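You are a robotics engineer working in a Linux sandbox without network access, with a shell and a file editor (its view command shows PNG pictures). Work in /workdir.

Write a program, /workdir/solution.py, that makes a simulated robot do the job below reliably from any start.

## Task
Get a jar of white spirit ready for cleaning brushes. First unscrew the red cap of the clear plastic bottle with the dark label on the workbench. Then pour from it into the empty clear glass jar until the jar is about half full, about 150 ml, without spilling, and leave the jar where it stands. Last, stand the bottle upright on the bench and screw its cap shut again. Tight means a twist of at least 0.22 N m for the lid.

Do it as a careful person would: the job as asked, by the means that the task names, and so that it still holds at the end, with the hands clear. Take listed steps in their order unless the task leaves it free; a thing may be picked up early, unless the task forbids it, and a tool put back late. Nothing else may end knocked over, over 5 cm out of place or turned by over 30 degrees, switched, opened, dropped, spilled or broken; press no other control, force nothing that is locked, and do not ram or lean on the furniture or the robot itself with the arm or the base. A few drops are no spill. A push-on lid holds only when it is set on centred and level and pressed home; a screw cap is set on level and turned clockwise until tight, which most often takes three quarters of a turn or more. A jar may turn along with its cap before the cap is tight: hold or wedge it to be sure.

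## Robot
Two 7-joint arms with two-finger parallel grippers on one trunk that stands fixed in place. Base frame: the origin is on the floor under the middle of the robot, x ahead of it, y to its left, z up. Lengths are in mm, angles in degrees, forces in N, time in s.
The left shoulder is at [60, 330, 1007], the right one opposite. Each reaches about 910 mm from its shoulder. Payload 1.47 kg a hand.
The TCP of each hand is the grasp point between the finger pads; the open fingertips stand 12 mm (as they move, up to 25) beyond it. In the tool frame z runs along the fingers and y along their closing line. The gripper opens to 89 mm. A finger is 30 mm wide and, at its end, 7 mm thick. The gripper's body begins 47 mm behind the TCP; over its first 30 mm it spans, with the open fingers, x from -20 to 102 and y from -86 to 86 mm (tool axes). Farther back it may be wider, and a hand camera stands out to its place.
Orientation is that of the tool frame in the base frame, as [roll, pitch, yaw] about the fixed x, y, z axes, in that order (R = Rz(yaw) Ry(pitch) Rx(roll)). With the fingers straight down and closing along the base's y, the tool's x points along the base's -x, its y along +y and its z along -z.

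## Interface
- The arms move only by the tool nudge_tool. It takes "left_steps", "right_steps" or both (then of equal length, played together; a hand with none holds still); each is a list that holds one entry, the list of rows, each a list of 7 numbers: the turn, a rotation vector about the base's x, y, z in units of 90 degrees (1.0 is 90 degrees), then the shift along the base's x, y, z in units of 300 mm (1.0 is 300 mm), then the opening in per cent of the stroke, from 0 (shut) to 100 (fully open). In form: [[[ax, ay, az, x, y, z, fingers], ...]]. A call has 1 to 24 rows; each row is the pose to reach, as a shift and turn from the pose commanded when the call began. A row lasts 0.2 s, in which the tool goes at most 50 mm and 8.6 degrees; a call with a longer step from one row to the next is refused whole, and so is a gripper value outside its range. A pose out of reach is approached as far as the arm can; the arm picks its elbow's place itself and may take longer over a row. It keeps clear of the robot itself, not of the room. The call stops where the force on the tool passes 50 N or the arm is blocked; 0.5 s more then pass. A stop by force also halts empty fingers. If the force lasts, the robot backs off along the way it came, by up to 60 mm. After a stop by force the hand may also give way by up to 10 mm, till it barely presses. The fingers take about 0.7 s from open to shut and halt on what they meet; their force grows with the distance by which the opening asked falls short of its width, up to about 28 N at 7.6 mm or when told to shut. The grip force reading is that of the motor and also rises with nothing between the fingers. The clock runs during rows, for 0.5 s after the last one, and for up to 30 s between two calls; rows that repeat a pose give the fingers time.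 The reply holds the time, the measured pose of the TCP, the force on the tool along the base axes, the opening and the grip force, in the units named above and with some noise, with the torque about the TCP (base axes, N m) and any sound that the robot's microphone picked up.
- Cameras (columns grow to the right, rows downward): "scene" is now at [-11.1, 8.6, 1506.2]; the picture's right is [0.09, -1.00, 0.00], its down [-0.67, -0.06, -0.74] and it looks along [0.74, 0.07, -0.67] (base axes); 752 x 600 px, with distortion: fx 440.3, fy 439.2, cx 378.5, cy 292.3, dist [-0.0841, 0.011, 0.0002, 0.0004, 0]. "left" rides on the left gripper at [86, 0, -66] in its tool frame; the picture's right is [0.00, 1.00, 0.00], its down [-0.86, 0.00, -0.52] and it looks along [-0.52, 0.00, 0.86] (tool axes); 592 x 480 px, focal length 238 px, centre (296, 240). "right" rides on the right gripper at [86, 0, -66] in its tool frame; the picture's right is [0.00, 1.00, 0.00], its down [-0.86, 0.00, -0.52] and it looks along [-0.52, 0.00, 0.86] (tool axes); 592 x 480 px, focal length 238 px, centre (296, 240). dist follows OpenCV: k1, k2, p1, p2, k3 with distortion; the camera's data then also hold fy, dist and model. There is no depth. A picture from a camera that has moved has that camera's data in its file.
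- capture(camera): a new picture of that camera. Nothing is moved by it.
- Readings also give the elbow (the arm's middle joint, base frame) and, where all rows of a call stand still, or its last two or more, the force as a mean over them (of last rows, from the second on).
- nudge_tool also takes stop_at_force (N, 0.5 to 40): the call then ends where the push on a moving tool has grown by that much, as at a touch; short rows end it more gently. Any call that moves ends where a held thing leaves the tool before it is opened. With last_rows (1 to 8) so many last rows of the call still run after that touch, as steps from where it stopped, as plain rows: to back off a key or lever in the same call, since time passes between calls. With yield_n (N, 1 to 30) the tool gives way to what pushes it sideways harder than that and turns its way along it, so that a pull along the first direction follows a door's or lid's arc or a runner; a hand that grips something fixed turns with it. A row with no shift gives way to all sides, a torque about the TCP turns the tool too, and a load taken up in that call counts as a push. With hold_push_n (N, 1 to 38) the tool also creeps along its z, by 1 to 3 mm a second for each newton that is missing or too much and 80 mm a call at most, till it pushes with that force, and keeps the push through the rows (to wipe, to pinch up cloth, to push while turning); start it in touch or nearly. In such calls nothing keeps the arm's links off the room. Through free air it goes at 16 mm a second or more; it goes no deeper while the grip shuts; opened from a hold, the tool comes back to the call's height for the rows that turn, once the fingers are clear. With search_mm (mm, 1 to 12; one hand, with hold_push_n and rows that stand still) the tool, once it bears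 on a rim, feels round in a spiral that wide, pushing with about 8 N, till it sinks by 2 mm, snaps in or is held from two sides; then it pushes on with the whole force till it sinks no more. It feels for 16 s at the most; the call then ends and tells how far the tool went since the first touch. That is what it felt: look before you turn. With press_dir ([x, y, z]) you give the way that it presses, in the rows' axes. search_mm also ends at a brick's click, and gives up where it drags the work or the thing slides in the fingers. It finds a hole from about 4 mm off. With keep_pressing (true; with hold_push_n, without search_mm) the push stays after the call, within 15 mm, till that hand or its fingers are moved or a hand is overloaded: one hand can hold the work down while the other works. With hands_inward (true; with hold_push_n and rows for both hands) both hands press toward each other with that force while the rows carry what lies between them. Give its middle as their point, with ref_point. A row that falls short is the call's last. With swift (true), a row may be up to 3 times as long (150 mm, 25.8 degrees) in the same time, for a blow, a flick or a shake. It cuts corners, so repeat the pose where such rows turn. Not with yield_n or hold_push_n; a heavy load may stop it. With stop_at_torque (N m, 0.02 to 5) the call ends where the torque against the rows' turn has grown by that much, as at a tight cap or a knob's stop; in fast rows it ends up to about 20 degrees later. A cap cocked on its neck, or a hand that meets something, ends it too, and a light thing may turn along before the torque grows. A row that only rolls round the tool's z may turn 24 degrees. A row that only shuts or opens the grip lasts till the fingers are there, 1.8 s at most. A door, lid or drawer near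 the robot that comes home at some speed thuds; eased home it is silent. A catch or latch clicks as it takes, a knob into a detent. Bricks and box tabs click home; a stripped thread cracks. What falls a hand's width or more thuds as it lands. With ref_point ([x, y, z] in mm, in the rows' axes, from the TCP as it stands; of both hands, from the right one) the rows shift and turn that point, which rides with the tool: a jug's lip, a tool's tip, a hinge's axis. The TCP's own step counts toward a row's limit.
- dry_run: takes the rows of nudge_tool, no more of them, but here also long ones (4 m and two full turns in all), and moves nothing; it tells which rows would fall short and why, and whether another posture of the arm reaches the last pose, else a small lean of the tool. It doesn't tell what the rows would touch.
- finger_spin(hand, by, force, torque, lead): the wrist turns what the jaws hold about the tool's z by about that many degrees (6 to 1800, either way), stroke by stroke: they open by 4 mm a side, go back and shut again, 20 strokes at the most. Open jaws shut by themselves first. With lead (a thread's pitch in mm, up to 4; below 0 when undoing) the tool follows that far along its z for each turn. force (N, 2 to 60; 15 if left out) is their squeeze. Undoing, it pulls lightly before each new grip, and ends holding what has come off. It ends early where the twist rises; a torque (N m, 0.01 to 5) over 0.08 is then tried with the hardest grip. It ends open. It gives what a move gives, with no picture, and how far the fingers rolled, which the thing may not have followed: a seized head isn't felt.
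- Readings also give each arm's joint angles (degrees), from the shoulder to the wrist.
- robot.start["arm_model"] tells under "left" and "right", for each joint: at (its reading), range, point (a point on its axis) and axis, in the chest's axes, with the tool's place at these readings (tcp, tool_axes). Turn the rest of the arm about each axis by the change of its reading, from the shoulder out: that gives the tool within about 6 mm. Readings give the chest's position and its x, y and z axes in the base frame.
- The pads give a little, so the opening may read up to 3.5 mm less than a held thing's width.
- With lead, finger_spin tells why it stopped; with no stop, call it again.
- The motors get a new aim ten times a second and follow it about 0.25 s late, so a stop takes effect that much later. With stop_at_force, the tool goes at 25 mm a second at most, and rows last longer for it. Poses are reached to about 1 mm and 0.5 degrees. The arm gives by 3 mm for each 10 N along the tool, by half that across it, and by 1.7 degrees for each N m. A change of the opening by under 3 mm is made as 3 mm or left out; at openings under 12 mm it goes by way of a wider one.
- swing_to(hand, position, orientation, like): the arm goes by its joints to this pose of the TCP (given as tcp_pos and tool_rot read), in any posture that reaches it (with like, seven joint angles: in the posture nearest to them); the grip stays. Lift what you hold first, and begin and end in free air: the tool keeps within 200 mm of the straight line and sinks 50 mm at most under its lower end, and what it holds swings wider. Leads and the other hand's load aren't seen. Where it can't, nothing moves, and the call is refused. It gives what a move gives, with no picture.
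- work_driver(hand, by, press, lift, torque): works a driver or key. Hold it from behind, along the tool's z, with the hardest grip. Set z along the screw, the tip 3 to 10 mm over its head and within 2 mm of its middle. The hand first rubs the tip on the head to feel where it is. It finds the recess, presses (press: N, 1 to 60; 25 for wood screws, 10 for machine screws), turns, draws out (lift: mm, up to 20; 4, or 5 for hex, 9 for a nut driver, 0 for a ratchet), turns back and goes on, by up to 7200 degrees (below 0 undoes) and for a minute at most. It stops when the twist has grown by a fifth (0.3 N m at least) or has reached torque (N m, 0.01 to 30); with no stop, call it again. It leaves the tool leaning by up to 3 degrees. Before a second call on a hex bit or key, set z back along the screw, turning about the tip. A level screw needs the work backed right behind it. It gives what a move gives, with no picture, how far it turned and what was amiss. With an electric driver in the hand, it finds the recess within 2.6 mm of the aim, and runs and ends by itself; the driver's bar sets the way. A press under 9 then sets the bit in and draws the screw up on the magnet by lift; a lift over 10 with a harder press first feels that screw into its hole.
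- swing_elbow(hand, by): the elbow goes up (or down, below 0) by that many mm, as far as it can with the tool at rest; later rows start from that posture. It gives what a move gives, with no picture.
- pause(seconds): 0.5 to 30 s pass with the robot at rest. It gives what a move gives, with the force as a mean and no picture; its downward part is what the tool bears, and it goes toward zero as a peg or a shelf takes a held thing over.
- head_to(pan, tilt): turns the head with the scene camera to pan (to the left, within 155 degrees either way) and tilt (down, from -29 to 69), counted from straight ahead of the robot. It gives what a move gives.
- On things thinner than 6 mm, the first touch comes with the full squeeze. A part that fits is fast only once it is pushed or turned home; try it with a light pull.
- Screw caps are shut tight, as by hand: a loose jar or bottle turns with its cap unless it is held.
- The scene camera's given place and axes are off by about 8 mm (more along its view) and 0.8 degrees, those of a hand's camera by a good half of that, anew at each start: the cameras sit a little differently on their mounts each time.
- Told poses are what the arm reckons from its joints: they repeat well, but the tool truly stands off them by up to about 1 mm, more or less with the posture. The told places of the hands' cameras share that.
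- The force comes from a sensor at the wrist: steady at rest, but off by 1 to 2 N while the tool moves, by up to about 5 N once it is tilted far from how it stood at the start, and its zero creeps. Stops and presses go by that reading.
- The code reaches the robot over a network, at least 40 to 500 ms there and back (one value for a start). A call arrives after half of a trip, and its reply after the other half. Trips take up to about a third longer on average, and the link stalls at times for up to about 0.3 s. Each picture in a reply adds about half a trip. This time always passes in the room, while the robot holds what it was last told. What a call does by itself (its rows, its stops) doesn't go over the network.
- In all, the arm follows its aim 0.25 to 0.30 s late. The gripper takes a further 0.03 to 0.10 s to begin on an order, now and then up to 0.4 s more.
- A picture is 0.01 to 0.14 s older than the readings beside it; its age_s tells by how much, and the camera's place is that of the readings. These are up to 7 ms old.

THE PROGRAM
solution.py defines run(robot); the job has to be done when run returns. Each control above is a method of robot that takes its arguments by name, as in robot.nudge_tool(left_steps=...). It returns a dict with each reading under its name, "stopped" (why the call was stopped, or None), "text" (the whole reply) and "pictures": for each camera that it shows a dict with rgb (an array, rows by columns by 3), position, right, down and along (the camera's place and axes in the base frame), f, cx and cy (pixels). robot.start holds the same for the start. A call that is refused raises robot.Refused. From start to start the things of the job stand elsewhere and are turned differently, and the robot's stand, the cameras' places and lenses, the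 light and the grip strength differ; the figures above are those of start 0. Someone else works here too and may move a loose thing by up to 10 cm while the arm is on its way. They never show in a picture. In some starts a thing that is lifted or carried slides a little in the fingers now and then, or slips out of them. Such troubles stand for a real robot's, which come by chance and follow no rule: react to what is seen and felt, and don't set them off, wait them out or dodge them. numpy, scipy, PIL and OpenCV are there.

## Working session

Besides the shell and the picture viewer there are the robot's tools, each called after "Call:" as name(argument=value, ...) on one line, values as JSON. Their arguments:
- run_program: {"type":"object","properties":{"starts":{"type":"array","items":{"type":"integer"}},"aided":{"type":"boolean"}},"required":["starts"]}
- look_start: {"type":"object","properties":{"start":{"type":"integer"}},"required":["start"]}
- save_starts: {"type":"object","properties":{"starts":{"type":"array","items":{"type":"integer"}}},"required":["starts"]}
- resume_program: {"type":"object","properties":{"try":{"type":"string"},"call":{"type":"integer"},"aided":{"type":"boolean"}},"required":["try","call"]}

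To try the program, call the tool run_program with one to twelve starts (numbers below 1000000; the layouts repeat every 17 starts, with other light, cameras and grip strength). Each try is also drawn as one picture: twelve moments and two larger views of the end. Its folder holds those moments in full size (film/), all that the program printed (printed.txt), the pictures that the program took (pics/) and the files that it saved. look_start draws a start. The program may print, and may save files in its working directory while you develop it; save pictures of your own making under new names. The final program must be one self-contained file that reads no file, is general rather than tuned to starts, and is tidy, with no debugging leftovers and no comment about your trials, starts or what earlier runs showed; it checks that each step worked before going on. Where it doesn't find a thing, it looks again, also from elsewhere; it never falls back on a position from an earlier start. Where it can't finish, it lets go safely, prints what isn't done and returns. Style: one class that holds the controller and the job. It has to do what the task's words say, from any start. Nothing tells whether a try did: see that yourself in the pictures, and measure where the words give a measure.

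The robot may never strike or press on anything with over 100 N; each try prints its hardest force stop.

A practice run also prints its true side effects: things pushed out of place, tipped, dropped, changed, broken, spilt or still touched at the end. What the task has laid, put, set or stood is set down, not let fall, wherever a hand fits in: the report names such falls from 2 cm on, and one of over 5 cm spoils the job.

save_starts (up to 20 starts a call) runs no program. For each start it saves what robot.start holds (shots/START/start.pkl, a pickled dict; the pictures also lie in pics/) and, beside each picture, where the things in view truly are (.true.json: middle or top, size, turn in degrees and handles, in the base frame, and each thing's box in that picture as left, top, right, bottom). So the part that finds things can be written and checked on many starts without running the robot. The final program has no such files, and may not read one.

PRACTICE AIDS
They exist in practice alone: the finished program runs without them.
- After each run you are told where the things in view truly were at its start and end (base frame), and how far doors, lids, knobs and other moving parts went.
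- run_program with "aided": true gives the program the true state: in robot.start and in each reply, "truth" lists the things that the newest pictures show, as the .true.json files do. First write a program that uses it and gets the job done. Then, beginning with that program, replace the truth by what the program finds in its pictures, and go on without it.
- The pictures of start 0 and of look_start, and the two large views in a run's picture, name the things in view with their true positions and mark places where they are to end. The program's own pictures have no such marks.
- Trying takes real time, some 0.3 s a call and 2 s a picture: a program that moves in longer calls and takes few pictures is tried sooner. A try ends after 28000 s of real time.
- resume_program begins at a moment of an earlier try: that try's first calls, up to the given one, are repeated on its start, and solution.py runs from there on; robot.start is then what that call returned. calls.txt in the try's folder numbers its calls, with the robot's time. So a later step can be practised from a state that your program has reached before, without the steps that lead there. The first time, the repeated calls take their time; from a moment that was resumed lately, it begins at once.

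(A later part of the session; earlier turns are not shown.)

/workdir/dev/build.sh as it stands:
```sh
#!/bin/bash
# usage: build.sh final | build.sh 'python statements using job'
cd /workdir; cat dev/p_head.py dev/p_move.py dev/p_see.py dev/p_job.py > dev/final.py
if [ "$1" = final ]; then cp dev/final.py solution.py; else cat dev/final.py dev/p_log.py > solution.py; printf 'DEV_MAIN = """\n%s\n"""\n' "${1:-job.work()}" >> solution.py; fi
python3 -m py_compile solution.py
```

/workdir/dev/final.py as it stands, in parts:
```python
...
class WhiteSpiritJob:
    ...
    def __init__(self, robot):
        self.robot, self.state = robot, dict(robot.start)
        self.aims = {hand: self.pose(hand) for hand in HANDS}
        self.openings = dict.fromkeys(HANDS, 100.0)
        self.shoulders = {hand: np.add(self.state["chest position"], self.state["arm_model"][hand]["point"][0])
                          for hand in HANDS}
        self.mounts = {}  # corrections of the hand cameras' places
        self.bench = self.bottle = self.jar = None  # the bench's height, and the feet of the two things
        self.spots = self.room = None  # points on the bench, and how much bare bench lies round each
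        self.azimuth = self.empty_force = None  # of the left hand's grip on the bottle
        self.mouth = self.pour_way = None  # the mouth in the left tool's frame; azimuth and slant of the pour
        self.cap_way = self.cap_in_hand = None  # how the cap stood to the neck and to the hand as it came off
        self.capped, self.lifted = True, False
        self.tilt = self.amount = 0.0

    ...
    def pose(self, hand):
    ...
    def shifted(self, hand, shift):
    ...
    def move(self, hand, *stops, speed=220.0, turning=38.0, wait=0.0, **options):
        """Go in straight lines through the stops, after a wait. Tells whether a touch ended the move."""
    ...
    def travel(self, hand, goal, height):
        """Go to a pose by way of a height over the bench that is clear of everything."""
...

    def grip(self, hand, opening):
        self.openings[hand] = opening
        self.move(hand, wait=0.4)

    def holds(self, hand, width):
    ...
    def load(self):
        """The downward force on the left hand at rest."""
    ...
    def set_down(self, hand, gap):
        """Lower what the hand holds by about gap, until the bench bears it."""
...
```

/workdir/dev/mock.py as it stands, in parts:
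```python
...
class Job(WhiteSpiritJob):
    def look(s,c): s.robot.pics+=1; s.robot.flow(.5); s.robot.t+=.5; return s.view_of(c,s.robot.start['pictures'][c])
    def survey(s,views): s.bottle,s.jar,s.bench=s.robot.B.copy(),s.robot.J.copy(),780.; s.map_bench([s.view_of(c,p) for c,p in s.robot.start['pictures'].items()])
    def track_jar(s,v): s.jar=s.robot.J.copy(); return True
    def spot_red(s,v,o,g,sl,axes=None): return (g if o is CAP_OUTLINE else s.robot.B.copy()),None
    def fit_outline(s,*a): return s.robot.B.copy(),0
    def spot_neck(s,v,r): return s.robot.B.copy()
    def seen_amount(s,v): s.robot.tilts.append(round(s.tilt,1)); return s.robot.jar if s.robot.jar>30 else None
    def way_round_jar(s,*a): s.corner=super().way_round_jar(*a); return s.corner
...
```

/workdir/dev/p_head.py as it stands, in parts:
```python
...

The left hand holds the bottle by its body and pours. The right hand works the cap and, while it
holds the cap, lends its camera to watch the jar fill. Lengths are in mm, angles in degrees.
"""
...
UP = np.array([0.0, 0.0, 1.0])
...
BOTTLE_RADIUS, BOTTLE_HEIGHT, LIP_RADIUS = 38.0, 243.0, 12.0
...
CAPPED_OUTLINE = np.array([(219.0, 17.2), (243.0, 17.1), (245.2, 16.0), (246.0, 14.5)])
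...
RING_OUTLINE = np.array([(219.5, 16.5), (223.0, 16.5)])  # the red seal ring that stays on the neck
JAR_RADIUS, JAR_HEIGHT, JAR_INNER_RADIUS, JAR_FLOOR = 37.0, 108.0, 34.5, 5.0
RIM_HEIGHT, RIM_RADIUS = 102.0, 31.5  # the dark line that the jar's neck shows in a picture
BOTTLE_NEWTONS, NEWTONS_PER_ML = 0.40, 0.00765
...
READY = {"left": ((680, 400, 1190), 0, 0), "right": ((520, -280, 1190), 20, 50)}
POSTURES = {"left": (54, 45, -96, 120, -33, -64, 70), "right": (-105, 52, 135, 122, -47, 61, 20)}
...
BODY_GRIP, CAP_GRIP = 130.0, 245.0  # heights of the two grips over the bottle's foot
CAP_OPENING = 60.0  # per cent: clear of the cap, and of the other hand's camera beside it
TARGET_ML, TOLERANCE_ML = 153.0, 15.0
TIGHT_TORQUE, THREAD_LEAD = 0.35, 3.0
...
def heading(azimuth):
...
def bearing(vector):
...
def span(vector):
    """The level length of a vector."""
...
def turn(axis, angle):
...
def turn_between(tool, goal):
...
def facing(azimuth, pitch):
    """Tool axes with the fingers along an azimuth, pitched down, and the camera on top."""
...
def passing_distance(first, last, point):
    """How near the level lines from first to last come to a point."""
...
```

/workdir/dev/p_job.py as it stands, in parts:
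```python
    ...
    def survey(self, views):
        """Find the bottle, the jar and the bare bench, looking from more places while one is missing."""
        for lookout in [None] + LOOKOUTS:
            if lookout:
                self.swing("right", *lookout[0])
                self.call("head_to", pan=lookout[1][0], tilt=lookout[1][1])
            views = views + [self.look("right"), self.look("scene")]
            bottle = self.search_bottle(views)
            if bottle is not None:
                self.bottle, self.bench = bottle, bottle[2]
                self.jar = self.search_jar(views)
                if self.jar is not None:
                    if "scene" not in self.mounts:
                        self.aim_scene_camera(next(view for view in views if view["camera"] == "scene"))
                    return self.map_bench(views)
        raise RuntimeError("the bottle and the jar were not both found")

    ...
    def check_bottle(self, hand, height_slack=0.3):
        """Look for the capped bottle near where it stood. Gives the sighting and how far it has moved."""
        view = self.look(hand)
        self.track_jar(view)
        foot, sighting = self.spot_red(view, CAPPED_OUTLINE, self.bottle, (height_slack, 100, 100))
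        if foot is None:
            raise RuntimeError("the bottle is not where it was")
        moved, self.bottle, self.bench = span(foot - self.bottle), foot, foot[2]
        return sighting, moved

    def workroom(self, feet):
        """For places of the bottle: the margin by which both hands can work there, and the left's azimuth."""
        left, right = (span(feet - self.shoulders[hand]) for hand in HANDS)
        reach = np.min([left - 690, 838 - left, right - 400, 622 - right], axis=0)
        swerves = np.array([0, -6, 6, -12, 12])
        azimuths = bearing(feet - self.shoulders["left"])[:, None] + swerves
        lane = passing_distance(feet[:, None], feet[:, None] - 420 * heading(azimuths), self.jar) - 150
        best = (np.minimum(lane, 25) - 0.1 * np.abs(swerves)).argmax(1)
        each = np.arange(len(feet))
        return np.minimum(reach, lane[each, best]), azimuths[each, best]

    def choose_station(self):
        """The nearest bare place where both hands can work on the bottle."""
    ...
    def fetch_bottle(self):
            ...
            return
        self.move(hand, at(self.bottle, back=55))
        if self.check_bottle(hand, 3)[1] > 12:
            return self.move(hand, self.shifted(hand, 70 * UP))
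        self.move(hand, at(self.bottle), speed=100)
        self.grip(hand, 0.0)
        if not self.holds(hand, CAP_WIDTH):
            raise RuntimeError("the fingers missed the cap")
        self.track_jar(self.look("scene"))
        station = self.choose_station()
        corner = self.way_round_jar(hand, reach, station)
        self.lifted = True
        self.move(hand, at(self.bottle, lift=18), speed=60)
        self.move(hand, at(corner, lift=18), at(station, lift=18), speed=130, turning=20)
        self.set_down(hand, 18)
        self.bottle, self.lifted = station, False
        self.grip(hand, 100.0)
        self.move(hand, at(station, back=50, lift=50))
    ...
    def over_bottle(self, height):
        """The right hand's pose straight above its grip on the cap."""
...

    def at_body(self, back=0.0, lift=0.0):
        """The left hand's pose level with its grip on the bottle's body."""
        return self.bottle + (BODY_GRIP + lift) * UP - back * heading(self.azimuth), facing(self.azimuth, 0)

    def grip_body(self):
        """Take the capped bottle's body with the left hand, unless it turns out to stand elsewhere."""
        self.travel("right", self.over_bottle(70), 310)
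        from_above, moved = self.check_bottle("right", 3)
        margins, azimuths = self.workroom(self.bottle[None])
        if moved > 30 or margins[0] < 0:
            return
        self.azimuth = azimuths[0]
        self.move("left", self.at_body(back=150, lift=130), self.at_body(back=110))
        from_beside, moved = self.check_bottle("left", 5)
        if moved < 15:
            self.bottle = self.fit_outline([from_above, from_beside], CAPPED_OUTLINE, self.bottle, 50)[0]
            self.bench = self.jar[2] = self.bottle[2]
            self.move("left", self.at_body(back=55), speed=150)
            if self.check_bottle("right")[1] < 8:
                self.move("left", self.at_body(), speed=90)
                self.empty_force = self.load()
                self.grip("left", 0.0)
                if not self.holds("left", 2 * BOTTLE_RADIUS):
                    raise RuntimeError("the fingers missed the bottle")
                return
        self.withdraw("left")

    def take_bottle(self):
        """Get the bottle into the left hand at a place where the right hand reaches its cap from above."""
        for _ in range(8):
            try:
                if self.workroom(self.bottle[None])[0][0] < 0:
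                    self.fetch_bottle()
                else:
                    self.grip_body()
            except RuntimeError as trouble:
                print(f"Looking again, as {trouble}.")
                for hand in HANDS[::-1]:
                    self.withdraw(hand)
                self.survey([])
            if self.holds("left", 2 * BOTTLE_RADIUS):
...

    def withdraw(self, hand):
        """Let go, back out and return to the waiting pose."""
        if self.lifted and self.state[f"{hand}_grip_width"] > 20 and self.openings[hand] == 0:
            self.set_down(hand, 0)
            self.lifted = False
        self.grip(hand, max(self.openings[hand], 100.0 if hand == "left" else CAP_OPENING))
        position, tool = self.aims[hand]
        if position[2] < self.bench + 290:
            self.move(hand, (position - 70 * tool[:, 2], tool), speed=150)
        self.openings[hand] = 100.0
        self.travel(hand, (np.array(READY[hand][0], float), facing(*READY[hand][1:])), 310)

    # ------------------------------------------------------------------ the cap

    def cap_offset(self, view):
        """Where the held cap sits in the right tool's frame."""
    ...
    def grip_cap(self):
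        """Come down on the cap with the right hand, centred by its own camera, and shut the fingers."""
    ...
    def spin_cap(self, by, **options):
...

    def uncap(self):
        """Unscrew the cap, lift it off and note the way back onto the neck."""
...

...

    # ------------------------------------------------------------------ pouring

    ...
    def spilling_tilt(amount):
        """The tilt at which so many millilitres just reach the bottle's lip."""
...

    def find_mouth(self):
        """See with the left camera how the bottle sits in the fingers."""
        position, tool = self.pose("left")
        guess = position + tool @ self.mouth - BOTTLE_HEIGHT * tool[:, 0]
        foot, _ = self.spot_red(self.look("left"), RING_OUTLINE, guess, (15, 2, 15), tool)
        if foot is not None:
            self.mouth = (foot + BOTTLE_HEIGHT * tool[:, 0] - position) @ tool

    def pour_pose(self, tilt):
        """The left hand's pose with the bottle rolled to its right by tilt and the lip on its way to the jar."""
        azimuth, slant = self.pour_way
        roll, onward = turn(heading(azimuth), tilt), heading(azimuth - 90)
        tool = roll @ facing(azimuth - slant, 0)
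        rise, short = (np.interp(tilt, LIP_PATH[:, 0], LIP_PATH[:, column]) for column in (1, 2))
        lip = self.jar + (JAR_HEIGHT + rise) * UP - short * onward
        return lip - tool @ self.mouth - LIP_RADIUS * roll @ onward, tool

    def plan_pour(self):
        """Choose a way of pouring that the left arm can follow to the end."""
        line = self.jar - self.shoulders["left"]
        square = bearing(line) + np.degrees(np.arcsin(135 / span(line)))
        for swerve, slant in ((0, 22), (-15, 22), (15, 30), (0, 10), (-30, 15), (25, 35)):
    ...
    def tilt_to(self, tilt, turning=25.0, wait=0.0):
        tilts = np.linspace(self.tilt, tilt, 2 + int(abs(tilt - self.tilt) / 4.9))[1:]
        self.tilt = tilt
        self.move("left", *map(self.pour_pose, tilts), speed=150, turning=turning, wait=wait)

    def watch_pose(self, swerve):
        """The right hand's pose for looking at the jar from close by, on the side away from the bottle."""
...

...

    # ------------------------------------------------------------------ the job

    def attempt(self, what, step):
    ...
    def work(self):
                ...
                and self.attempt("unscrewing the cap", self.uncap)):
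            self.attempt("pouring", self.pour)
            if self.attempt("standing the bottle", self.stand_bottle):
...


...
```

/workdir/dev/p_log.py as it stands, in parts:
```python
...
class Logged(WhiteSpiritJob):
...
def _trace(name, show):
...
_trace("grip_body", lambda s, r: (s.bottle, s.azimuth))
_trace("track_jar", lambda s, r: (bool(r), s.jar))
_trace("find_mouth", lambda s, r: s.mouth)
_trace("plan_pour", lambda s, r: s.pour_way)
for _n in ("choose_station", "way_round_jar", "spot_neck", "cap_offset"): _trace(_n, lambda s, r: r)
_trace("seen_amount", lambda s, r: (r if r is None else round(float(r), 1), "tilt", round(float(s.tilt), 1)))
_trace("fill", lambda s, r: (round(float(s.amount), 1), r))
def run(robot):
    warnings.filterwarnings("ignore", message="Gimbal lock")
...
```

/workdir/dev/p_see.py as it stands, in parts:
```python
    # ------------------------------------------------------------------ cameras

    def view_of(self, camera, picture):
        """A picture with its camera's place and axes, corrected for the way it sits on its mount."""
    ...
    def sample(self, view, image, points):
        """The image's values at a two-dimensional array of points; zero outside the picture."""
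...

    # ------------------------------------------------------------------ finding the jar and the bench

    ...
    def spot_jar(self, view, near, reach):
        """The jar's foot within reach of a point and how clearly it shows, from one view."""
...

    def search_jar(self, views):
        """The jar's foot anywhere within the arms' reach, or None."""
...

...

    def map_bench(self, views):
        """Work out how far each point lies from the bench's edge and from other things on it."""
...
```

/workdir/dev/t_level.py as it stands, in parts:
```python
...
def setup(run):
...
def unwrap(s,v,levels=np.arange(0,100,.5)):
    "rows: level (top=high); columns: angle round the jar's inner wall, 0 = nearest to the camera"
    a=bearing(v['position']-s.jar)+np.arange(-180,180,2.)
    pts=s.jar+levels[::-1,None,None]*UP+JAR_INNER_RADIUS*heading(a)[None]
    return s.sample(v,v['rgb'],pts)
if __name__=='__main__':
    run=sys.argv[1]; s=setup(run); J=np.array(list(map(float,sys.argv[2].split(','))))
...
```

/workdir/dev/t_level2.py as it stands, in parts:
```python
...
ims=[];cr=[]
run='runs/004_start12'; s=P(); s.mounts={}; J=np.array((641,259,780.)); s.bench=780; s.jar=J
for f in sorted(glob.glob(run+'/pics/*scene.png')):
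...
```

```bash
cd /workdir; cat > dev/t_level3.py <<'EOF'
import sys,re; sys.path.insert(0,'dev')
from t_level import *
from scipy.ndimage import gaussian_filter1d
LEVELS=np.arange(10,82,0.5)
def marks(s,view,foot):
    light=np.log(cv2.GaussianBlur(view["rgb"][...,0].astype(np.float32),(0,0),0.6)+10)
    angles=np.r_[np.arange(-40,41,5.),np.arange(115,246,5.)]
    wall=foot+LEVELS[:,None,None]*UP+JAR_INNER_RADIUS*heading(bearing(view['position']-foot)+angles)
    below,above=(s.sample(view,light,wall+g*UP) for g in (-2,2))
    return (below-above)*np.sign(90-angles)
def est(m,m0):
    d=np.clip(m-m0,-.1,.12); near,far=d[:,:17].mean(1),d[:,17:].mean(1)
    c=gaussian_filter1d(near+far,3)/2
    V=lambda x:(LEVELS[x.argmax()]-JAR_FLOOR)*np.pi*JAR_INNER_RADIUS**2/1000
    k=c.argmax(); other=c[np.abs(LEVELS-LEVELS[k])>8].max()
    return f'both {V(c):.0f} ({c.max():.3f} / {other:.3f}) near {V(near):.0f} ({near.max():.2f}) far {V(far):.0f} ({far.max():.2f})'
if __name__=='__main__':
  for run,J,first,cam in (('runs/009_start16',(621,-13,780.),42,'right'),('runs/009_start0',(646,0,780.),55,'right'),('runs/004_start12',(641,259,780.),60,'right'),('runs/004_start12',(641,259,780.),60,'scene')):
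    s=setup(run.replace('004','003')); J=np.array(J); s.bench=780; m0=None; print(run)
    for f in sorted(glob.glob(f'{run}/pics/*_{cam}.png')):
        if int(f[-13:-10])<first: continue
        v=s.view_of(cam,load(f))
        if m0 is None: j,q=s.spot_jar(v,J,25); m0=marks(s,v,j)
        m=marks(s,v,j); print(f[-13:-10],est(m,m0),'| raw',est(m,0))
EOF
python3 dev/t_level3.py
```

```text
runs/009_start16
042 both 19 (0.000 / 0.000) near 19 (0.00) far 19 (0.00) | raw both 122 (0.021 / 0.014) near 118 (0.02) far 123 (0.03)
047 both 79 (0.008 / 0.007) near 26 (0.01) far 75 (0.02) | raw both 19 (0.018 / 0.012) near 24 (0.03) far 120 (0.03)
049 both 69 (0.006 / 0.005) near 277 (0.02) far 19 (0.01) | raw both 118 (0.016 / 0.014) near 67 (0.03) far 120 (0.03)
051 both 19 (0.019 / 0.009) near 19 (0.02) far 19 (0.03) | raw both 19 (0.029 / 0.014) near 19 (0.03) far 19 (0.03)
053 both 32 (0.037 / 0.012) near 19 (0.03) far 36 (0.08) | raw both 32 (0.046 / 0.016) near 19 (0.05) far 36 (0.09)
056 both 34 (0.068 / 0.011) near 32 (0.07) far 39 (0.09) | raw both 34 (0.077 / 0.019) near 30 (0.09) far 39 (0.09)
058 both 37 (0.046 / 0.014) near 37 (0.04) far 47 (0.07) | raw both 37 (0.054 / 0.021) near 36 (0.05) far 49 (0.08)
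060 both 47 (0.069 / 0.016) near 47 (0.08) far 49 (0.09) | raw both 47 (0.079 / 0.021) near 47 (0.09) far 49 (0.10)
062 both 71 (0.055 / 0.028) near 67 (0.06) far 73 (0.08) | raw both 67 (0.056 / 0.037) near 67 (0.08) far 19 (0.06)
064 both 84 (0.068 / 0.028) near 84 (0.09) far 84 (0.07) | raw both 84 (0.059 / 0.039) near 84 (0.10) far 19 (0.07)
066 both 101 (0.066 / 0.033) near 99 (0.11) far 26 (0.06) | raw both 103 (0.058 / 0.043) near 99 (0.12) far 26 (0.07)
069 both 112 (0.056 / 0.032) near 110 (0.10) far 28 (0.06) | raw both 114 (0.069 / 0.042) near 110 (0.11) far 28 (0.07)
071 both 122 (0.053 / 0.035) near 123 (0.09) far 30 (0.06) | raw both 122 (0.071 / 0.045) near 122 (0.11) far 32 (0.07)
074 both 140 (0.069 / 0.045) near 136 (0.11) far 39 (0.09) | raw both 138 (0.078 / 0.054) near 135 (0.11) far 39 (0.10)
079 both 140 (0.070 / 0.046) near 136 (0.10) far 39 (0.09) | raw both 138 (0.079 / 0.055) near 136 (0.11) far 37 (0.10)
081 both 131 (0.043 / 0.039) near 129 (0.11) far 153 (0.09) | raw both 129 (0.060 / 0.049) near 127 (0.12) far 37 (0.09)
083 both 133 (0.044 / 0.033) near 129 (0.11) far 155 (0.08) | raw both 131 (0.061 / 0.044) near 129 (0.11) far 163 (0.08)
085 both 148 (0.053 / 0.033) near 144 (0.11) far 166 (0.09) | raw both 146 (0.062 / 0.044) near 144 (0.11) far 165 (0.09)
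088 both 153 (0.042 / 0.023) near 151 (0.11) far 179 (0.10) | raw both 153 (0.051 / 0.035) near 151 (0.12) far 179 (0.08)
090 both 166 (0.038 / 0.025) near 166 (0.11) far 193 (0.09) | raw both 166 (0.049 / 0.037) near 166 (0.12) far 191 (0.09)
092 both 179 (0.034 / 0.030) near 179 (0.10) far 206 (0.09) | raw both 179 (0.040 / 0.029) near 179 (0.11) far 211 (0.10)
095 both 193 (0.041 / 0.030) near 191 (0.12) far 211 (0.09) | raw both 193 (0.046 / 0.038) near 189 (0.12) far 217 (0.10)
runs/009_start0
055 both 19 (0.000 / 0.000) near 19 (0.00) far 19 (0.00) | raw both 148 (0.021 / 0.016) near 157 (0.03) far 150 (0.02)
059 both 82 (0.005 / 0.004) near 286 (0.01) far 80 (0.02) | raw both 127 (0.020 / 0.016) near 151 (0.03) far 181 (0.02)
065 both 286 (0.010 / 0.006) near 286 (0.03) far 176 (0.02) | raw both 153 (0.020 / 0.018) near 157 (0.03) far 120 (0.02)
067 both 84 (0.011 / 0.010) near 215 (0.02) far 82 (0.02) | raw both 120 (0.016 / 0.013) near 105 (0.03) far 120 (0.02)
069 both 32 (0.028 / 0.017) near 286 (0.05) far 34 (0.07) | raw both 32 (0.034 / 0.019) near 170 (0.03) far 34 (0.07)
071 both 37 (0.050 / 0.016) near 30 (0.05) far 43 (0.08) | raw both 37 (0.055 / 0.020) near 30 (0.06) far 45 (0.08)
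073 both 58 (0.062 / 0.016) near 54 (0.09) far 67 (0.07) | raw both 58 (0.071 / 0.020) near 54 (0.10) far 58 (0.07)
076 both 79 (0.078 / 0.027) near 77 (0.10) far 79 (0.09) | raw both 79 (0.071 / 0.034) near 79 (0.11) far 19 (0.07)
078 both 99 (0.056 / 0.038) near 97 (0.10) far 24 (0.07) | raw both 101 (0.053 / 0.045) near 97 (0.11) far 22 (0.08)
080 both 122 (0.046 / 0.036) near 120 (0.08) far 30 (0.08) | raw both 122 (0.061 / 0.041) near 120 (0.10) far 28 (0.08)
084 both 153 (0.053 / 0.047) near 150 (0.08) far 37 (0.10) | raw both 151 (0.069 / 0.052) near 150 (0.10) far 37 (0.10)
088 both 39 (0.037 / 0.030) near 144 (0.12) far 172 (0.11) | raw both 142 (0.048 / 0.044) near 142 (0.12) far 174 (0.09)
090 both 37 (0.038 / 0.033) near 144 (0.11) far 172 (0.11) | raw both 144 (0.053 / 0.043) near 144 (0.12) far 174 (0.09)
093 both 45 (0.031 / 0.027) near 153 (0.11) far 179 (0.10) | raw both 153 (0.047 / 0.040) near 153 (0.12) far 181 (0.09)
095 both 172 (0.030 / 0.030) near 172 (0.10) far 194 (0.10) | raw both 52 (0.040 / 0.038) near 172 (0.11) far 202 (0.10)
098 both 54 (0.037 / 0.032) near 189 (0.11) far 215 (0.10) | raw both 54 (0.047 / 0.039) near 187 (0.12) far 219 (0.10)
runs/004_start12
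060 both 19 (0.000 / 0.000) near 19 (0.00) far 19 (0.00) | raw both 82 (0.015 / 0.008) near 79 (0.03) far 258 (0.02)
065 both 133 (0.003 / 0.003) near 125 (0.01) far 32 (0.00) | raw both 92 (0.017 / 0.008) near 88 (0.03) far 258 (0.02)
069 both 146 (0.003 / 0.002) near 146 (0.01) far 19 (0.01) | raw both 90 (0.016 / 0.008) near 92 (0.03) far 256 (0.02)
072 both 232 (0.003 / 0.002) near 133 (0.01) far 230 (0.01) | raw both 84 (0.015 / 0.008) near 80 (0.03) far 256 (0.02)
076 both 86 (0.003 / 0.002) near 34 (0.01) far 80 (0.01) | raw both 84 (0.018 / 0.007) near 80 (0.03) far 258 (0.02)
079 both 136 (0.006 / 0.002) near 135 (0.01) far 138 (0.01) | raw both 84 (0.016 / 0.007) near 82 (0.03) far 256 (0.02)
083 both 92 (0.003 / 0.003) near 90 (0.01) far 19 (0.01) | raw both 92 (0.018 / 0.009) near 88 (0.03) far 258 (0.02)
086 both 146 (0.003 / 0.002) near 92 (0.01) far 103 (0.01) | raw both 92 (0.017 / 0.008) near 92 (0.03) far 256 (0.02)
089 both 146 (0.004 / 0.003) near 146 (0.01) far 19 (0.01) | raw both 93 (0.018 / 0.007) near 97 (0.03) far 258 (0.02)
093 both 105 (0.003 / 0.002) near 157 (0.01) far 107 (0.01) | raw both 99 (0.016 / 0.008) near 101 (0.03) far 258 (0.02)
096 both 155 (0.004 / 0.002) near 127 (0.01) far 77 (0.01) | raw both 86 (0.017 / 0.004) near 82 (0.03) far 256 (0.02)
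100 both 131 (0.003 / 0.003) near 127 (0.01) far 19 (0.01) | raw both 88 (0.018 / 0.006) near 88 (0.03) far 256 (0.02)
103 both 148 (0.005 / 0.004) near 146 (0.01) far 101 (0.01) | raw both 99 (0.018 / 0.008) near 101 (0.03) far 258 (0.02)
107 both 95 (0.007 / 0.004) near 92 (0.01) far 101 (0.01) | raw both 95 (0.021 / 0.009) near 97 (0.04) far 258 (0.02)
110 both 19 (0.012 / 0.012) near 19 (0.04) far 84 (0.01) | raw both 90 (0.015 / 0.013) near 19 (0.04) far 258 (0.02)
113 both 28 (0.066 / 0.022) near 36 (0.11) far 19 (0.12) | raw both 28 (0.067 / 0.018) near 34 (0.11) far 19 (0.12)
117 both 58 (0.089 / 0.031) near 60 (0.11) far 49 (0.12) | raw both 58 (0.091 / 0.016) near 62 (0.12) far 49 (0.12)
120 both 82 (0.075 / 0.032) near 161 (0.08) far 82 (0.12) | raw both 82 (0.088 / 0.018) near 80 (0.08) far 82 (0.12)
123 both 129 (0.075 / 0.025) near 129 (0.06) far 127 (0.12) | raw both 127 (0.075 / 0.028) near 129 (0.07) far 127 (0.12)
127 both 159 (0.111 / 0.024) near 155 (0.12) far 153 (0.12) | raw both 159 (0.108 / 0.038) near 155 (0.12) far 153 (0.12)
131 both 165 (0.111 / 0.042) near 161 (0.12) far 159 (0.12) | raw both 165 (0.108 / 0.050) near 163 (0.12) far 159 (0.12)
141 both 165 (0.111 / 0.040) near 161 (0.12) far 159 (0.12) | raw both 165 (0.109 / 0.049) near 163 (0.12) far 159 (0.12)
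runs/004_start12
061 both 19 (0.000 / 0.000) near 19 (0.00) far 19 (0.00) | raw both 90 (0.011 / 0.006) near 95 (0.03) far 165 (0.01)
132 both 159 (0.063 / 0.029) near 161 (0.08) far 45 (0.06) | raw both 159 (0.061 / 0.033) near 161 (0.07) far 45 (0.06)
142 both 161 (0.066 / 0.033) near 161 (0.08) far 45 (0.06) | raw both 161 (0.063 / 0.038) near 161 (0.07) far 45 (0.06)
```

```bash
cd /workdir; cp -r dev dev_v1; python3 - <<'EOF'
import re
def sub(path, old, new, count=1):
    s=open(path).read(); assert old in s, (path, old[:60]); open(path,'w').write(s.replace(old,new,count))
def cut(path, first, last, new):
    s=open(path).read(); i=s.index(first); j=s.index(last,i) if last else len(s); open(path,'w').write(s[:i]+new+s[j:])
H,M,S,J=[f'dev/p_{n}.py' for n in 'head move see job'.split()]
sub(H,'''The right hand works the cap and, while it
holds the cap, lends its camera to watch the jar fill.''','''The right hand works the cap and keeps it
just over the bottle's place while the cameras watch the jar fill.''')
sub(H,'CAP_OPENING = 60.0','MOUTH_IN_HAND = np.array([BOTTLE_HEIGHT - BODY_GRIP, 0.0, 0.0])\nCAP_OPENING = 60.0')
cut(M,'        self.mouth = self.pour_way','\n    # ------','''        self.mouth = MOUTH_IN_HAND  # the bottle's mouth in the left tool's frame
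        self.pour_way = None  # azimuth and slant of the pour
        self.cap_way = self.cap_in_hand = None  # how the cap stood to the neck and to the hand as it came off
        self.lifted = False
        self.amount = 0.0
''')
sub(M,'    def grip(self, hand, opening):','''    def roll_wrist(self, hand, angle):
        """Roll the tool in place until the arm's last joint reads that angle."""
        position, tool = self.aims[hand]
        way = angle - self.state[f"{hand}_joint angles"][6]
        self.move(hand, *((position, turn(tool[:, 2], share * way) @ tool) for share in (0.5, 1)), turning=80)

    def grip(self, hand, opening):''')
cut(S,'    def spot_neck(','    # ------------------------------------------------------------------ finding the jar','')
cut(S,'    def track_jar(','    def search_jar(','''    def track_jar(self, view, slack):
        """Where this view shows the jar, or None. Follows the jar if it has moved by more than slack."""
        foot, score = self.spot_jar(view, self.jar, 130)
        moved = span(foot - self.jar)
        if score < (0.25 if moved < 15 else 0.33):
            return None
        if moved > slack:
            self.jar = foot
        return foot

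    def aim_scene_camera(self, view, reach):
        """Turn the head's camera on its mount so that it sees the jar where a hand's camera does."""
        foot, score = self.spot_jar(view, self.jar, reach)
        if score > 0.3:
            seen, true = (view["axes"] @ (p + RIM_HEIGHT * UP - view["position"]) for p in (foot, self.jar))
            twist = Rotation.align_vectors([seen], [true])[0].as_matrix()
            self.mounts["scene"] = np.zeros(3), twist @ self.mounts.get("scene", (0, np.eye(3)))[1]
        return score > 0.3

''')
cut(S,'    def seen_amount(','    def map_bench(','''    def seen_amount(self, view, foot):
        """The millilitres in the jar, from the dark near edge of the liquid's surface, or None."""
        light = np.log(cv2.GaussianBlur(view["rgb"][..., 0].astype(np.float32), (0, 0), 0.6) + 10)
        levels = np.arange(JAR_FLOOR + 5, 82, 0.5)
        arc = JAR_INNER_RADIUS * heading(bearing(view["position"] - foot) + np.arange(-40, 41, 5))
        below, above = (self.sample(view, light, foot + arc + (levels[:, None, None] + gap) * UP) for gap in (-2, 2))
        contrast = np.clip(below - above, -0.1, 0.12).mean(1)
        if contrast.max() < 0.055:
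            return None
        edge = np.maximum(contrast - 0.6 * contrast.max(), 0) * (np.abs(levels - levels[contrast.argmax()]) < 5)
        return (np.average(levels, weights=edge) - JAR_FLOOR) * np.pi * JAR_INNER_RADIUS ** 2 / 1000

''')
sub(J,'if view["camera"] == "scene"))','if view["camera"] == "scene"), 70)')
sub(J,'        self.track_jar(view)\n        foot, sighting','        self.track_jar(view, 25)\n        foot, sighting')
sub(J,'''        self.track_jar(self.look("scene"))
        station =''','''        self.track_jar(self.look("scene"), 25)
        station =''')
sub(J,'''        reach = np.min([left - 690, 838 - left, right - 400, 622 - right], axis=0)
''','''        beside_jar = self.jar + 250 * heading(bearing(self.jar - self.shoulders["left"]) + 100)
        pouring_room = passing_distance(self.jar, beside_jar, feet) - 170
        reach = np.min([left - 690, 838 - left, right - 400, 622 - right, pouring_room], axis=0)
''')
cut(J,'    def at_body(','    def take_bottle(','''    def at_body(self, back=0.0, lift=0.0):
        """The left hand's pose level with its grip on the bottle's body."""
        tool = facing(self.azimuth, 0)
        return self.bottle + (BOTTLE_HEIGHT + lift) * UP - back * tool[:, 2] - tool @ self.mouth, tool

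    def sight_jar(self):
        """Take a close look at the jar with the right camera, and aim the head's camera by it."""
        for _ in range(3):
            line = self.jar - self.shoulders["right"]
            position = self.jar + 300 * UP - max(220, span(line) - 735) * heading(bearing(line))
            self.travel("right", (position, facing(bearing(line), 45)), 300)
            seen = self.track_jar(self.look("right"), 0) is not None
            self.travel("right", self.over_bottle(70), 300)
            if not seen:
                raise RuntimeError("the jar is not where it was")
            if self.aim_scene_camera(self.look("scene"), 35):
                return

    def grip_body(self):
        """Take the capped bottle's body with the left hand, unless it turns out to stand elsewhere."""
        self.travel("right", self.over_bottle(70), 310)
        if self.check_bottle("right", 3)[1] > 30:
            return
        self.sight_jar()
        from_above, moved = self.check_bottle("right", 3)
        margins, azimuths = self.workroom(self.bottle[None])
        if moved > 30 or margins[0] < 0:
            return
        self.azimuth = azimuths[0]
        self.move("left", self.at_body(back=150, lift=130), self.at_body(back=110))
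        from_beside, moved = self.check_bottle("left", 5)
        if moved < 15:
            self.bottle = self.fit_outline([from_above, from_beside], CAPPED_OUTLINE, self.bottle, 50)[0]
            self.bench = self.jar[2] = self.bottle[2]
            self.move("left", self.at_body(back=55), speed=150)
            if self.check_bottle("right")[1] < 8:
                self.move("left", self.at_body(), speed=90)
                self.empty_force = self.load()
                self.grip("left", 0.0)
                if not self.holds("left", 2 * BOTTLE_RADIUS):
                    raise RuntimeError("the fingers missed the bottle")
                return
        self.withdraw("left")

''')
cut(J,'    def withdraw(','    # ------------------------------------------------------------------ the cap','''    def withdraw(self, hand):
        """Set down what the hand carries, let go, back out and return to the waiting pose."""
        if self.lifted and self.openings[hand] == 0 and self.state[f"{hand}_grip_width"] > 20:
            self.set_down(hand, 0)
            self.lifted = False
        self.grip(hand, max(self.openings[hand], 100.0 if hand == "left" else CAP_OPENING))
        position, tool = self.aims[hand]
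        if position[2] < self.bench + 275:
            self.move(hand, (position - 70 * tool[:, 2], tool), speed=150)
        if hand == "right":
            self.roll_wrist(hand, POSTURES[hand][6])
        self.openings[hand] = 100.0
        self.travel(hand, (np.array(READY[hand][0], float), facing(*READY[hand][1:])), 310)

''')
cut(J,'    def uncap(','    # ------------------------------------------------------------------ pouring','''    def unscrew(self):
        """Turn the cap off its thread and lift it. Gives the hand's place as the cap came free."""
        for _ in range(3):
            if "come off" in (self.spin_cap(-720, force=40)["stopped"] or ""):
                seated, tool = self.aims["right"]
                if not self.move("right", (seated + 12 * UP, tool), speed=25, stop_at_force=8):
                    self.move("right", (seated + 45 * UP, tool), speed=100)
                    return seated
                self.move("right", (seated, tool), speed=25)
        raise RuntimeError("the cap does not come off")

    def uncap(self):
        """Take the cap off and note the way back onto the neck."""
        self.grip_cap()
        seated = self.unscrew()
        self.find_neck()
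        self.cap_way = seated - self.bottle, self.aims["right"][1], self.state["right_joint angles"][6]
        self.cap_in_hand = self.cap_offset(self.look("right"))

    def seat_cap(self):
        """Set the held cap on the neck, feeling for the way in if it lands on the lip, and let it settle."""
        offset, tool, wrist = self.cap_way
        self.roll_wrist("right", wrist)
        in_hand = self.cap_offset(self.look("right"))
        slide = np.zeros(3) if in_hand is None or self.cap_in_hand is None else in_hand - self.cap_in_hand
        seated = self.bottle + offset - tool @ slide
        self.move("right", (seated + 30 * UP, tool), (seated + 15 * UP, tool), speed=80)
        self.move("right", (seated - 6 * UP, tool), speed=10, stop_at_force=3)
        if self.aims["right"][0][2] > seated[2] + 4:
            self.move("right", wait=0.6, hold_push_n=8, search_mm=4)
        if self.aims["right"][0][2] > seated[2] + 5:
            self.move("right", self.shifted("right", 30 * UP), speed=60)
            raise RuntimeError("the cap does not go onto the neck")
        self.grip("right", CAP_OPENING)
        self.move("right", (self.bottle + offset, tool), speed=60)

    def recap(self):
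        """Put the cap back on the neck, screw it tight and see that it has gone all the way down."""
        self.seat_cap()
        rolled = 0.0
        for _ in range(2):
            reply = self.spin_cap(720, force=30, torque=TIGHT_TORQUE)
            rolled += reply["fingers rolled"]
            if reply["stopped"]:
                break
        self.openings["right"] = CAP_OPENING
        self.move("right", self.shifted("right", 35 * UP), speed=100)
        self.roll_wrist("right", POSTURES["right"][6])
        foot, _ = self.spot_red(self.look("right"), CAPPED_OUTLINE, self.bottle, (8, 2, 2))
        print("    DEV cap", rolled, None if foot is None else foot - self.bottle)
        if "twist" not in (reply["stopped"] or "") or rolled < 250 or foot is None or foot[2] > self.bottle[2] + 5:
            raise RuntimeError("the cap is not screwed home")

''')
cut(J,'    def find_mouth(','    def pour_pose(','''    def find_mouth(self):
        """See with the left camera how the open bottle sits in the fingers. Tells whether it was seen."""
        position, tool = self.pose("left")
        guess = position + tool @ self.mouth - BOTTLE_HEIGHT * tool[:, 0]
        foot, _ = self.spot_red(self.look("left"), RING_OUTLINE, guess, (15, 3, 15), tool)
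        if foot is not None:
            self.mouth = (foot + BOTTLE_HEIGHT * tool[:, 0] - position) @ tool
        return foot is not None

    def find_neck(self):
        """Take the standing bottle's place from where the left camera sees its mouth."""
        if not (self.find_mouth() or self.find_mouth()):
            print("The bottle's neck is not seen; going by the left hand's grip on it.")
        position, tool = self.pose("left")
        self.bottle = position + tool @ self.mouth - BOTTLE_HEIGHT * UP

    @property
    def tilt(self):
        return np.degrees(np.arccos(np.clip(self.aims["left"][1][2, 0], -1, 1)))

''')
sub(J,'        self.tilt = tilt\n','')
cut(J,'    def watch_pose(','    # ------------------------------------------------------------------ the job','''    def lift_bottle(self):
        """Take the open bottle out from under the cap and lift it clear of the jar."""
        self.lifted = True
        self.move("left", self.at_body(lift=15), speed=60)
        self.move("left", self.at_body(back=110, lift=15), self.at_body(back=150, lift=JAR_HEIGHT + 40), speed=130)
        self.contents = (self.load() - self.empty_force - BOTTLE_NEWTONS) / NEWTONS_PER_ML

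    def watch_jar(self):
        """A camera that sees the jar, and the jar's foot as that camera sees it."""
        foot = self.track_jar(self.look("scene"), 5)
        if foot is not None:
            return "scene", foot
        self.turn_to_jar()
        foot = self.track_jar(self.look("right"), 20)
        if foot is None:
            raise RuntimeError("the jar is not seen")
        return "right", foot

    def turn_to_jar(self):
        """Roll the waiting right hand so that its camera looks past the fingers at the jar."""
        position, tool = self.aims["right"]
        way = bearing(tool[:, 0]) - bearing(self.jar - position) + 130
        self.roll_wrist("right", (self.state["right_joint angles"][6] + way + 170) % 360 - 170)

    def fill(self, camera, foot, onset):
        """Tilt on in small steps while watching the level, and tilt back as it comes to the mark."""
        rest = onset - 9
        self.tilt_to(rest, turning=15)
        before, first_load = self.amount, self.load()
        self.tilt_to(onset - 1, turning=10)
        history = [(self.state["time"], self.amount)]
        wait, step = 0.0, 1.5
        while self.tilt < 112 and len(history) < 70:
            self.tilt_to(self.tilt + step)
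            weighed = before + (first_load + self.state["left_contact_force"][2]) / NEWTONS_PER_ML
            seen = self.seen_amount(self.look(camera), foot)
            self.amount = max(self.amount, weighed - 60 if seen is None else seen)
            history.append((self.state["time"], self.amount))
            then, earlier = history[max(len(history) - 3, 0)]
            flow, cycle = (self.amount - earlier) / (history[-1][0] - then), history[-1][0] - history[-2][0]
            wait = (TARGET_ML - self.amount) / max(flow, 0.1) - 0.6 * cycle
            if wait < cycle:
                break
            wanted = np.clip((TARGET_ML - self.amount) / 4, 7, 14)
            step = np.clip(0.45 * cycle * (2 - flow / wanted * 1.3), 0, 1.5) if flow < 1.3 * wanted else 0.0
        last = self.tilt
        self.tilt_to(rest, wait=float(np.clip(wait, 0, 2.5)))
        weighed = before + (first_load - self.load()) / NEWTONS_PER_ML
        seen = self.seen_amount(self.look(camera), foot)
        print("    DEV weighed", round(weighed), "seen", seen)
        self.amount = weighed if seen is None else (seen + weighed) / 2
        return last

    def pour(self):
        """Bring the bottle to the jar and pour until the jar holds the amount."""
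        onset = self.spilling_tilt(self.contents - self.amount)
        for _ in range(4):
            if self.tilt > 1:
                self.tilt_to(0)
            planned = self.jar
            self.plan_pour()
            self.move("left", self.pour_pose(0), speed=200, turning=25)
            self.find_mouth()
            self.tilt_to(min(onset - 20, 55))
            self.find_mouth()
            camera, foot = self.watch_jar()
            if span(self.jar - planned) < 30:
                break
        else:
            raise RuntimeError("the jar does not stay in one place")
        for _ in range(3):
            onset = self.fill(camera, foot, onset) - 2
            if self.amount > TARGET_ML - TOLERANCE_ML:
                return
        raise RuntimeError(f"only about {self.amount:.0f} ml came out of the bottle")

    def stand_bottle(self):
        """Stand the open bottle under the cap, let it settle, and hold it again."""
        if self.tilt > 1:
            self.tilt_to(0)
        margins, azimuths = self.workroom(self.bottle[None])
        if margins[0] < -15:
            self.bottle = self.choose_station()
            self.azimuth = self.workroom(self.bottle[None])[1][0]
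            self.move("right", (self.over_bottle(53)[0], self.aims["right"][1]), speed=120)
        self.move("left", self.at_body(back=150, lift=JAR_HEIGHT + 45), speed=200, turning=25)
        self.find_mouth()
        self.move("left", self.at_body(back=110, lift=18), self.at_body(lift=18), speed=130)
        self.set_down("left", 18)
        self.lifted = False
        self.grip("left", 100.0)
        self.find_neck()
        self.mouth = MOUTH_IN_HAND
        self.move("left", self.at_body(), speed=60)
        self.grip("left", 0.0)
        if not self.holds("left", 2 * BOTTLE_RADIUS):
            raise RuntimeError("the bottle is not between the fingers")
        self.find_neck()

''')
sub(J,'''            self.attempt("pouring", self.pour)''','''            if self.attempt("lifting the bottle", self.lift_bottle):
                self.attempt("pouring", self.pour)''')
L='dev/p_log.py'
sub(L,'''_trace("track_jar", lambda s, r: (bool(r), s.jar))''','''_trace("track_jar", lambda s, r: (r, s.jar))
_trace("aim_scene_camera", lambda s, r: bool(r))
_trace("find_neck", lambda s, r: s.bottle)
_trace("lift_bottle", lambda s, r: (round(s.contents), round(float(s.spilling_tilt(s.contents)), 1)))''')
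sub(L,'"spot_neck", "cap_offset"','"cap_offset", "watch_jar"')
sub(L,'_trace("find_mouth", lambda s, r: s.mouth)','_trace("find_mouth", lambda s, r: (bool(r), s.mouth))')
sub(L,'def run(robot):','''_fill = Logged.fill
def _fill2(self, *a):
    self.turn_to_jar(); self.look("right"); r = _fill(self, *a); self.look("right"); self.look("scene"); return r
Logged.fill = _fill2
def run(robot):''')
EOF
dev/build.sh; cat dev/mock.py
```

```text
import sys,pickle; sys.path.insert(0,'dev')
exec(open('dev/final.py').read())
from jarview import truth
warnings.simplefilter('ignore'); np.set_printoptions(precision=0,suppress=True,linewidth=200)
class Mock:
    class Refused(Exception): pass
    def __init__(m,i):
        m.start=pickle.load(open(f'shots/{i}/start.pkl','rb')); T=truth(i); m.B=T['white spirit bottle']*[1,1,0]+780*UP; m.J=T['brush jar']*[1,1,0]+780*UP; m.BR=np.eye(3)
        m.p={h:(np.array(m.start[h+'_tcp_pos']),Rotation.from_euler('xyz',m.start[h+'_tool_rot'],degrees=True).as_matrix()) for h in HANDS}
        m.w={h:88.8 for h in HANDS}; m.held={}; m.t=0; m.vol=400; m.jar=0; m.cap='on'; m.low=1e9; m.near=1e9; m.calls=0; m.pics=0; m.tilts=[]
    def reply(m,stopped=None,dt=0,**k):
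        m.t+=dt+.3; m.calls+=1; r=dict(time=m.t,stopped=stopped,text='',pictures={},**k)
        for h in HANDS:
            f=[0,0,-(0.4+m.vol*.00765) if h in m.held and m.B[2]>780.5 else 0]
            r.update({h+'_tcp_pos':m.p[h][0].tolist(),h+'_tool_rot':Rotation.from_matrix(m.p[h][1]).as_euler('xyz',degrees=True).tolist(),h+'_grip_width':m.w[h],h+'_finger_force':28*(m.w[h] in (34,75)),h+'_contact_force':f,h+'_mean force':f})
        return r
    def flow(m,dt):
        tilt=np.degrees(np.arccos(np.clip(m.BR[2,2],-1,1)))
        for _ in range(int(round(dt/.1))):
            q=1.3*max(tilt-WhiteSpiritJob.spilling_tilt(m.vol),0)**1.8*.1 if tilt>50 else 0; m.vol-=q; m.jar+=q
    def nudge_tool(m,stop_at_force=None,**k):
        h='left' if 'left_steps' in k else 'right'; rows=np.array(k[h+'_steps'][0]); assert 1<=len(rows)<=24; p0,R0=m.p[h]
        for r in rows:
            p,R=p0+r[3:6]*300,Rotation.from_rotvec(r[:3]*90,degrees=True).as_matrix()@R0
            assert np.linalg.norm(p-m.p[h][0])<=50 and np.linalg.norm(turn_between(m.p[h][1],R))<=8.6
            m.p[h]=p,R
            if r[6]==0 and m.w[h] not in (34,75,0):
                up=(p-m.B)[2]; m.w[h]=0 if span(p-m.B)>8 else 34 if up>200 else 75
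                if m.w[h] and not m.held: m.held[h]=((m.B-p)@R,R.T@m.BR)
            if r[6]>0:
                m.w[h]=r[6]*.888; m.held.pop(h,None)
                if h=='right' and m.cap=='held': m.cap='loose'
            if h in m.held:
                m.B,m.BR=p+R@m.held[h][0],R@m.held[h][1]; low=m.B[2]-38*np.sqrt(max(0,1-m.BR[2,2]**2))
                if m.BR[2,2]<.99: m.low=min(m.low,low-780)
                elif low<890: m.near=min(m.near,span(m.B-m.J)-75)
                if stop_at_force and m.B[2]<780:
                    m.p[h]=p+UP*(780-m.B[2]),R; m.B[2]=780; return m.reply('stopped in row: force',1)
            if h=='right' and m.cap=='held' and stop_at_force and p[2]<780+245+8: return m.reply('stopped in row: force',1)
            m.flow(.2); m.t+=.2
        m.flow(.8); return m.reply(dt=.5)
    def dry_run(m,**k): return m.reply()
    def pause(m,seconds): m.flow(seconds+.8); return m.reply(dt=seconds+.5)
    def head_to(m,**k): return m.reply(dt=1)
    def swing_to(m,hand,position,orientation,like): m.p[hand]=np.array(position,float),Rotation.from_euler('xyz',orientation,degrees=True).as_matrix(); return m.reply(dt=5)
    def finger_spin(m,hand,by,**k):
        if by<0: m.cap='held'; m.p[hand]=m.p[hand][0]+9*UP,m.p[hand][1]; return m.reply('it has come off its thread and is still held',40)
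        m.cap='tight'; m.w[hand]=50; return m.reply('the twist at the wrist rose to the torque asked for',40)
class Job(WhiteSpiritJob):
    def look(s,c): s.robot.pics+=1; s.robot.flow(.5); s.robot.t+=.5; return s.view_of(c,s.robot.start['pictures'][c])
    def survey(s,views): s.bottle,s.jar,s.bench=s.robot.B.copy(),s.robot.J.copy(),780.; s.map_bench([s.view_of(c,p) for c,p in s.robot.start['pictures'].items()])
    def track_jar(s,v): s.jar=s.robot.J.copy(); return True
    def spot_red(s,v,o,g,sl,axes=None): return (g if o is CAP_OUTLINE else s.robot.B.copy()),None
    def fit_outline(s,*a): return s.robot.B.copy(),0
    def spot_neck(s,v,r): return s.robot.B.copy()
    def seen_amount(s,v): s.robot.tilts.append(round(s.tilt,1)); return s.robot.jar if s.robot.jar>30 else None
    def way_round_jar(s,*a): s.corner=super().way_round_jar(*a); return s.corner
if __name__=='__main__':
  for i in range(17):
    m=Mock(i); B0=m.B.copy(); j=Job(m); j.corner=None; j.work()
    print(i,B0[:2],'J',m.J[:2],'W',m.B,'via',j.corner,'az',round(j.azimuth),'jar',round(m.jar),m.cap,'low',round(m.low),'near',round(m.near),'t',round(m.t),m.calls,m.pics)
  print(np.array(m.tilts).tolist())
```

```bash
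cd /workdir; sed -i 's/        self.amount = 0.0$/        self.contents = self.amount = 0.0  # millilitres in the bottle at first, and in the jar/' dev/p_move.py; python3 - <<'EOF'
s=open('dev/mock.py').read()
s=s.replace("h+'_mean force':f})","h+'_mean force':f,h+'_joint angles':[0,0,0,0,0,0,20]})")
s=s.replace("and np.linalg.norm(turn_between(m.p[h][1],R))<=8.6","and np.linalg.norm(turn_between(m.p[h][1],R))<=(8.6 if R[:,2]@m.p[h][1][:,2]<.99999 else 24)")
s=s.replace("asked for',40)","asked for',40,**{'fingers rolled':400})")
s=s.replace("def track_jar(s,v): s.jar=s.robot.J.copy(); return True","def aim_scene_camera(s,*a): return True\n    def track_jar(s,v,k): s.jar=s.robot.J.copy(); return s.jar")
s=s.replace("def seen_amount(s,v)","def seen_amount(s,v,f)")
open('dev/mock.py','w').write(s)
EOF
dev/build.sh; python3 dev/mock.py | grep -v DEV
```

```text
The jar holds about 150 ml.
0 [ 841. -271.] J [646.   0.] W [ 650. -230.  780.] via [ 650. -230.  780.] az -38 jar 150 tight low 34 near 105 t 230 77 33
The jar holds about 150 ml.
1 [780.  -5.] J [725. 244.] W [ 620. -120.  780.] via [ 620. -120.  780.] az -39 jar 150 tight low 34 near 180 t 230 77 33
The jar holds about 150 ml.
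2 [ 701. -103.] J [664. 284.] W [ 620. -120.  780.] via [ 620. -120.  780.] az -39 jar 150 tight low 34 near 277 t 229 77 33
The jar holds about 150 ml.
3 [ 675. -343.] J [715. 193.] W [ 610. -270.  780.] via [ 610. -270.  780.] az -47 jar 150 tight low 34 near 338 t 231 77 33
The jar holds about 150 ml.
4 [817.  28.] J [658.  14.] W [ 650. -230.  780.] via [ 650. -230.  780.] az -44 jar 150 tight low 34 near 51 t 231 77 33
The jar holds about 150 ml.
5 [639.  54.] J [547. 304.] W [ 620. -120.  780.] via [ 620. -120.  780.] az -39 jar 150 tight low 34 near 191 t 230 77 33
The jar holds about 150 ml.
6 [812.   2.] J [671. 130.] W [ 630. -150.  780.] via [ 630. -150.  780.] az -40 jar 150 tight low 34 near 114 t 230 77 33
The jar holds about 150 ml.
7 [731.  24.] J [778. 324.] W [ 620. -120.  780.] via [ 620. -120.  780.] az -39 jar 150 tight low 34 near 229 t 231 77 33
The jar holds about 150 ml.
8 [ 593. -193.] J [765. 191.] W [ 593. -193.  780.] via None az -44 jar 150 tight low 34 near 320 t 214 67 30
The jar holds about 150 ml.
9 [ 643. -203.] J [596.  41.] W [ 643. -203.  780.] via None az -30 jar 150 tight low 34 near 114 t 212 67 30
The jar holds about 150 ml.
10 [755. -96.] J [624. 236.] W [ 650. -220.  780.] via [ 650. -220.  780.] az -43 jar 150 tight low 34 near 282 t 231 77 33
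The jar holds about 150 ml.
11 [ 614. -298.] J [709.  26.] W [ 614. -298.  780.] via None az -49 jar 150 tight low 34 near 214 t 214 67 30
The jar holds about 150 ml.
12 [ 587. -164.] J [641. 259.] W [ 587. -164.  780.] via None az -43 jar 150 tight low 34 near 289 t 213 67 30
The jar holds about 150 ml.
13 [ 689. -144.] J [746. 174.] W [ 630. -150.  780.] via [ 630. -150.  780.] az -40 jar 150 tight low 34 near 248 t 228 77 33
The jar holds about 150 ml.
14 [ 596. -332.] J [726. 216.] W [ 570. -300.  780.] via [ 570. -300.  780.] az -51 jar 150 tight low 34 near 401 t 231 77 33
The jar holds about 150 ml.
15 [ 680. -238.] J [552. -50.] W [ 570. -290.  780.] via [ 570. -290.  780.] az -39 jar 150 tight low 34 near 103 t 229 77 33
The jar holds about 150 ml.
16 [ 655. -219.] J [621. -13.] W [ 655. -219.  780.] via None az -31 jar 150 tight low 34 near 85 t 212 67 30
[85.9, 86.8, 88.2, 89.5, 90.2, 90.5, 91.0, 91.6, 92.1, 76.4, 90.6, 91.2, 81.1]
```

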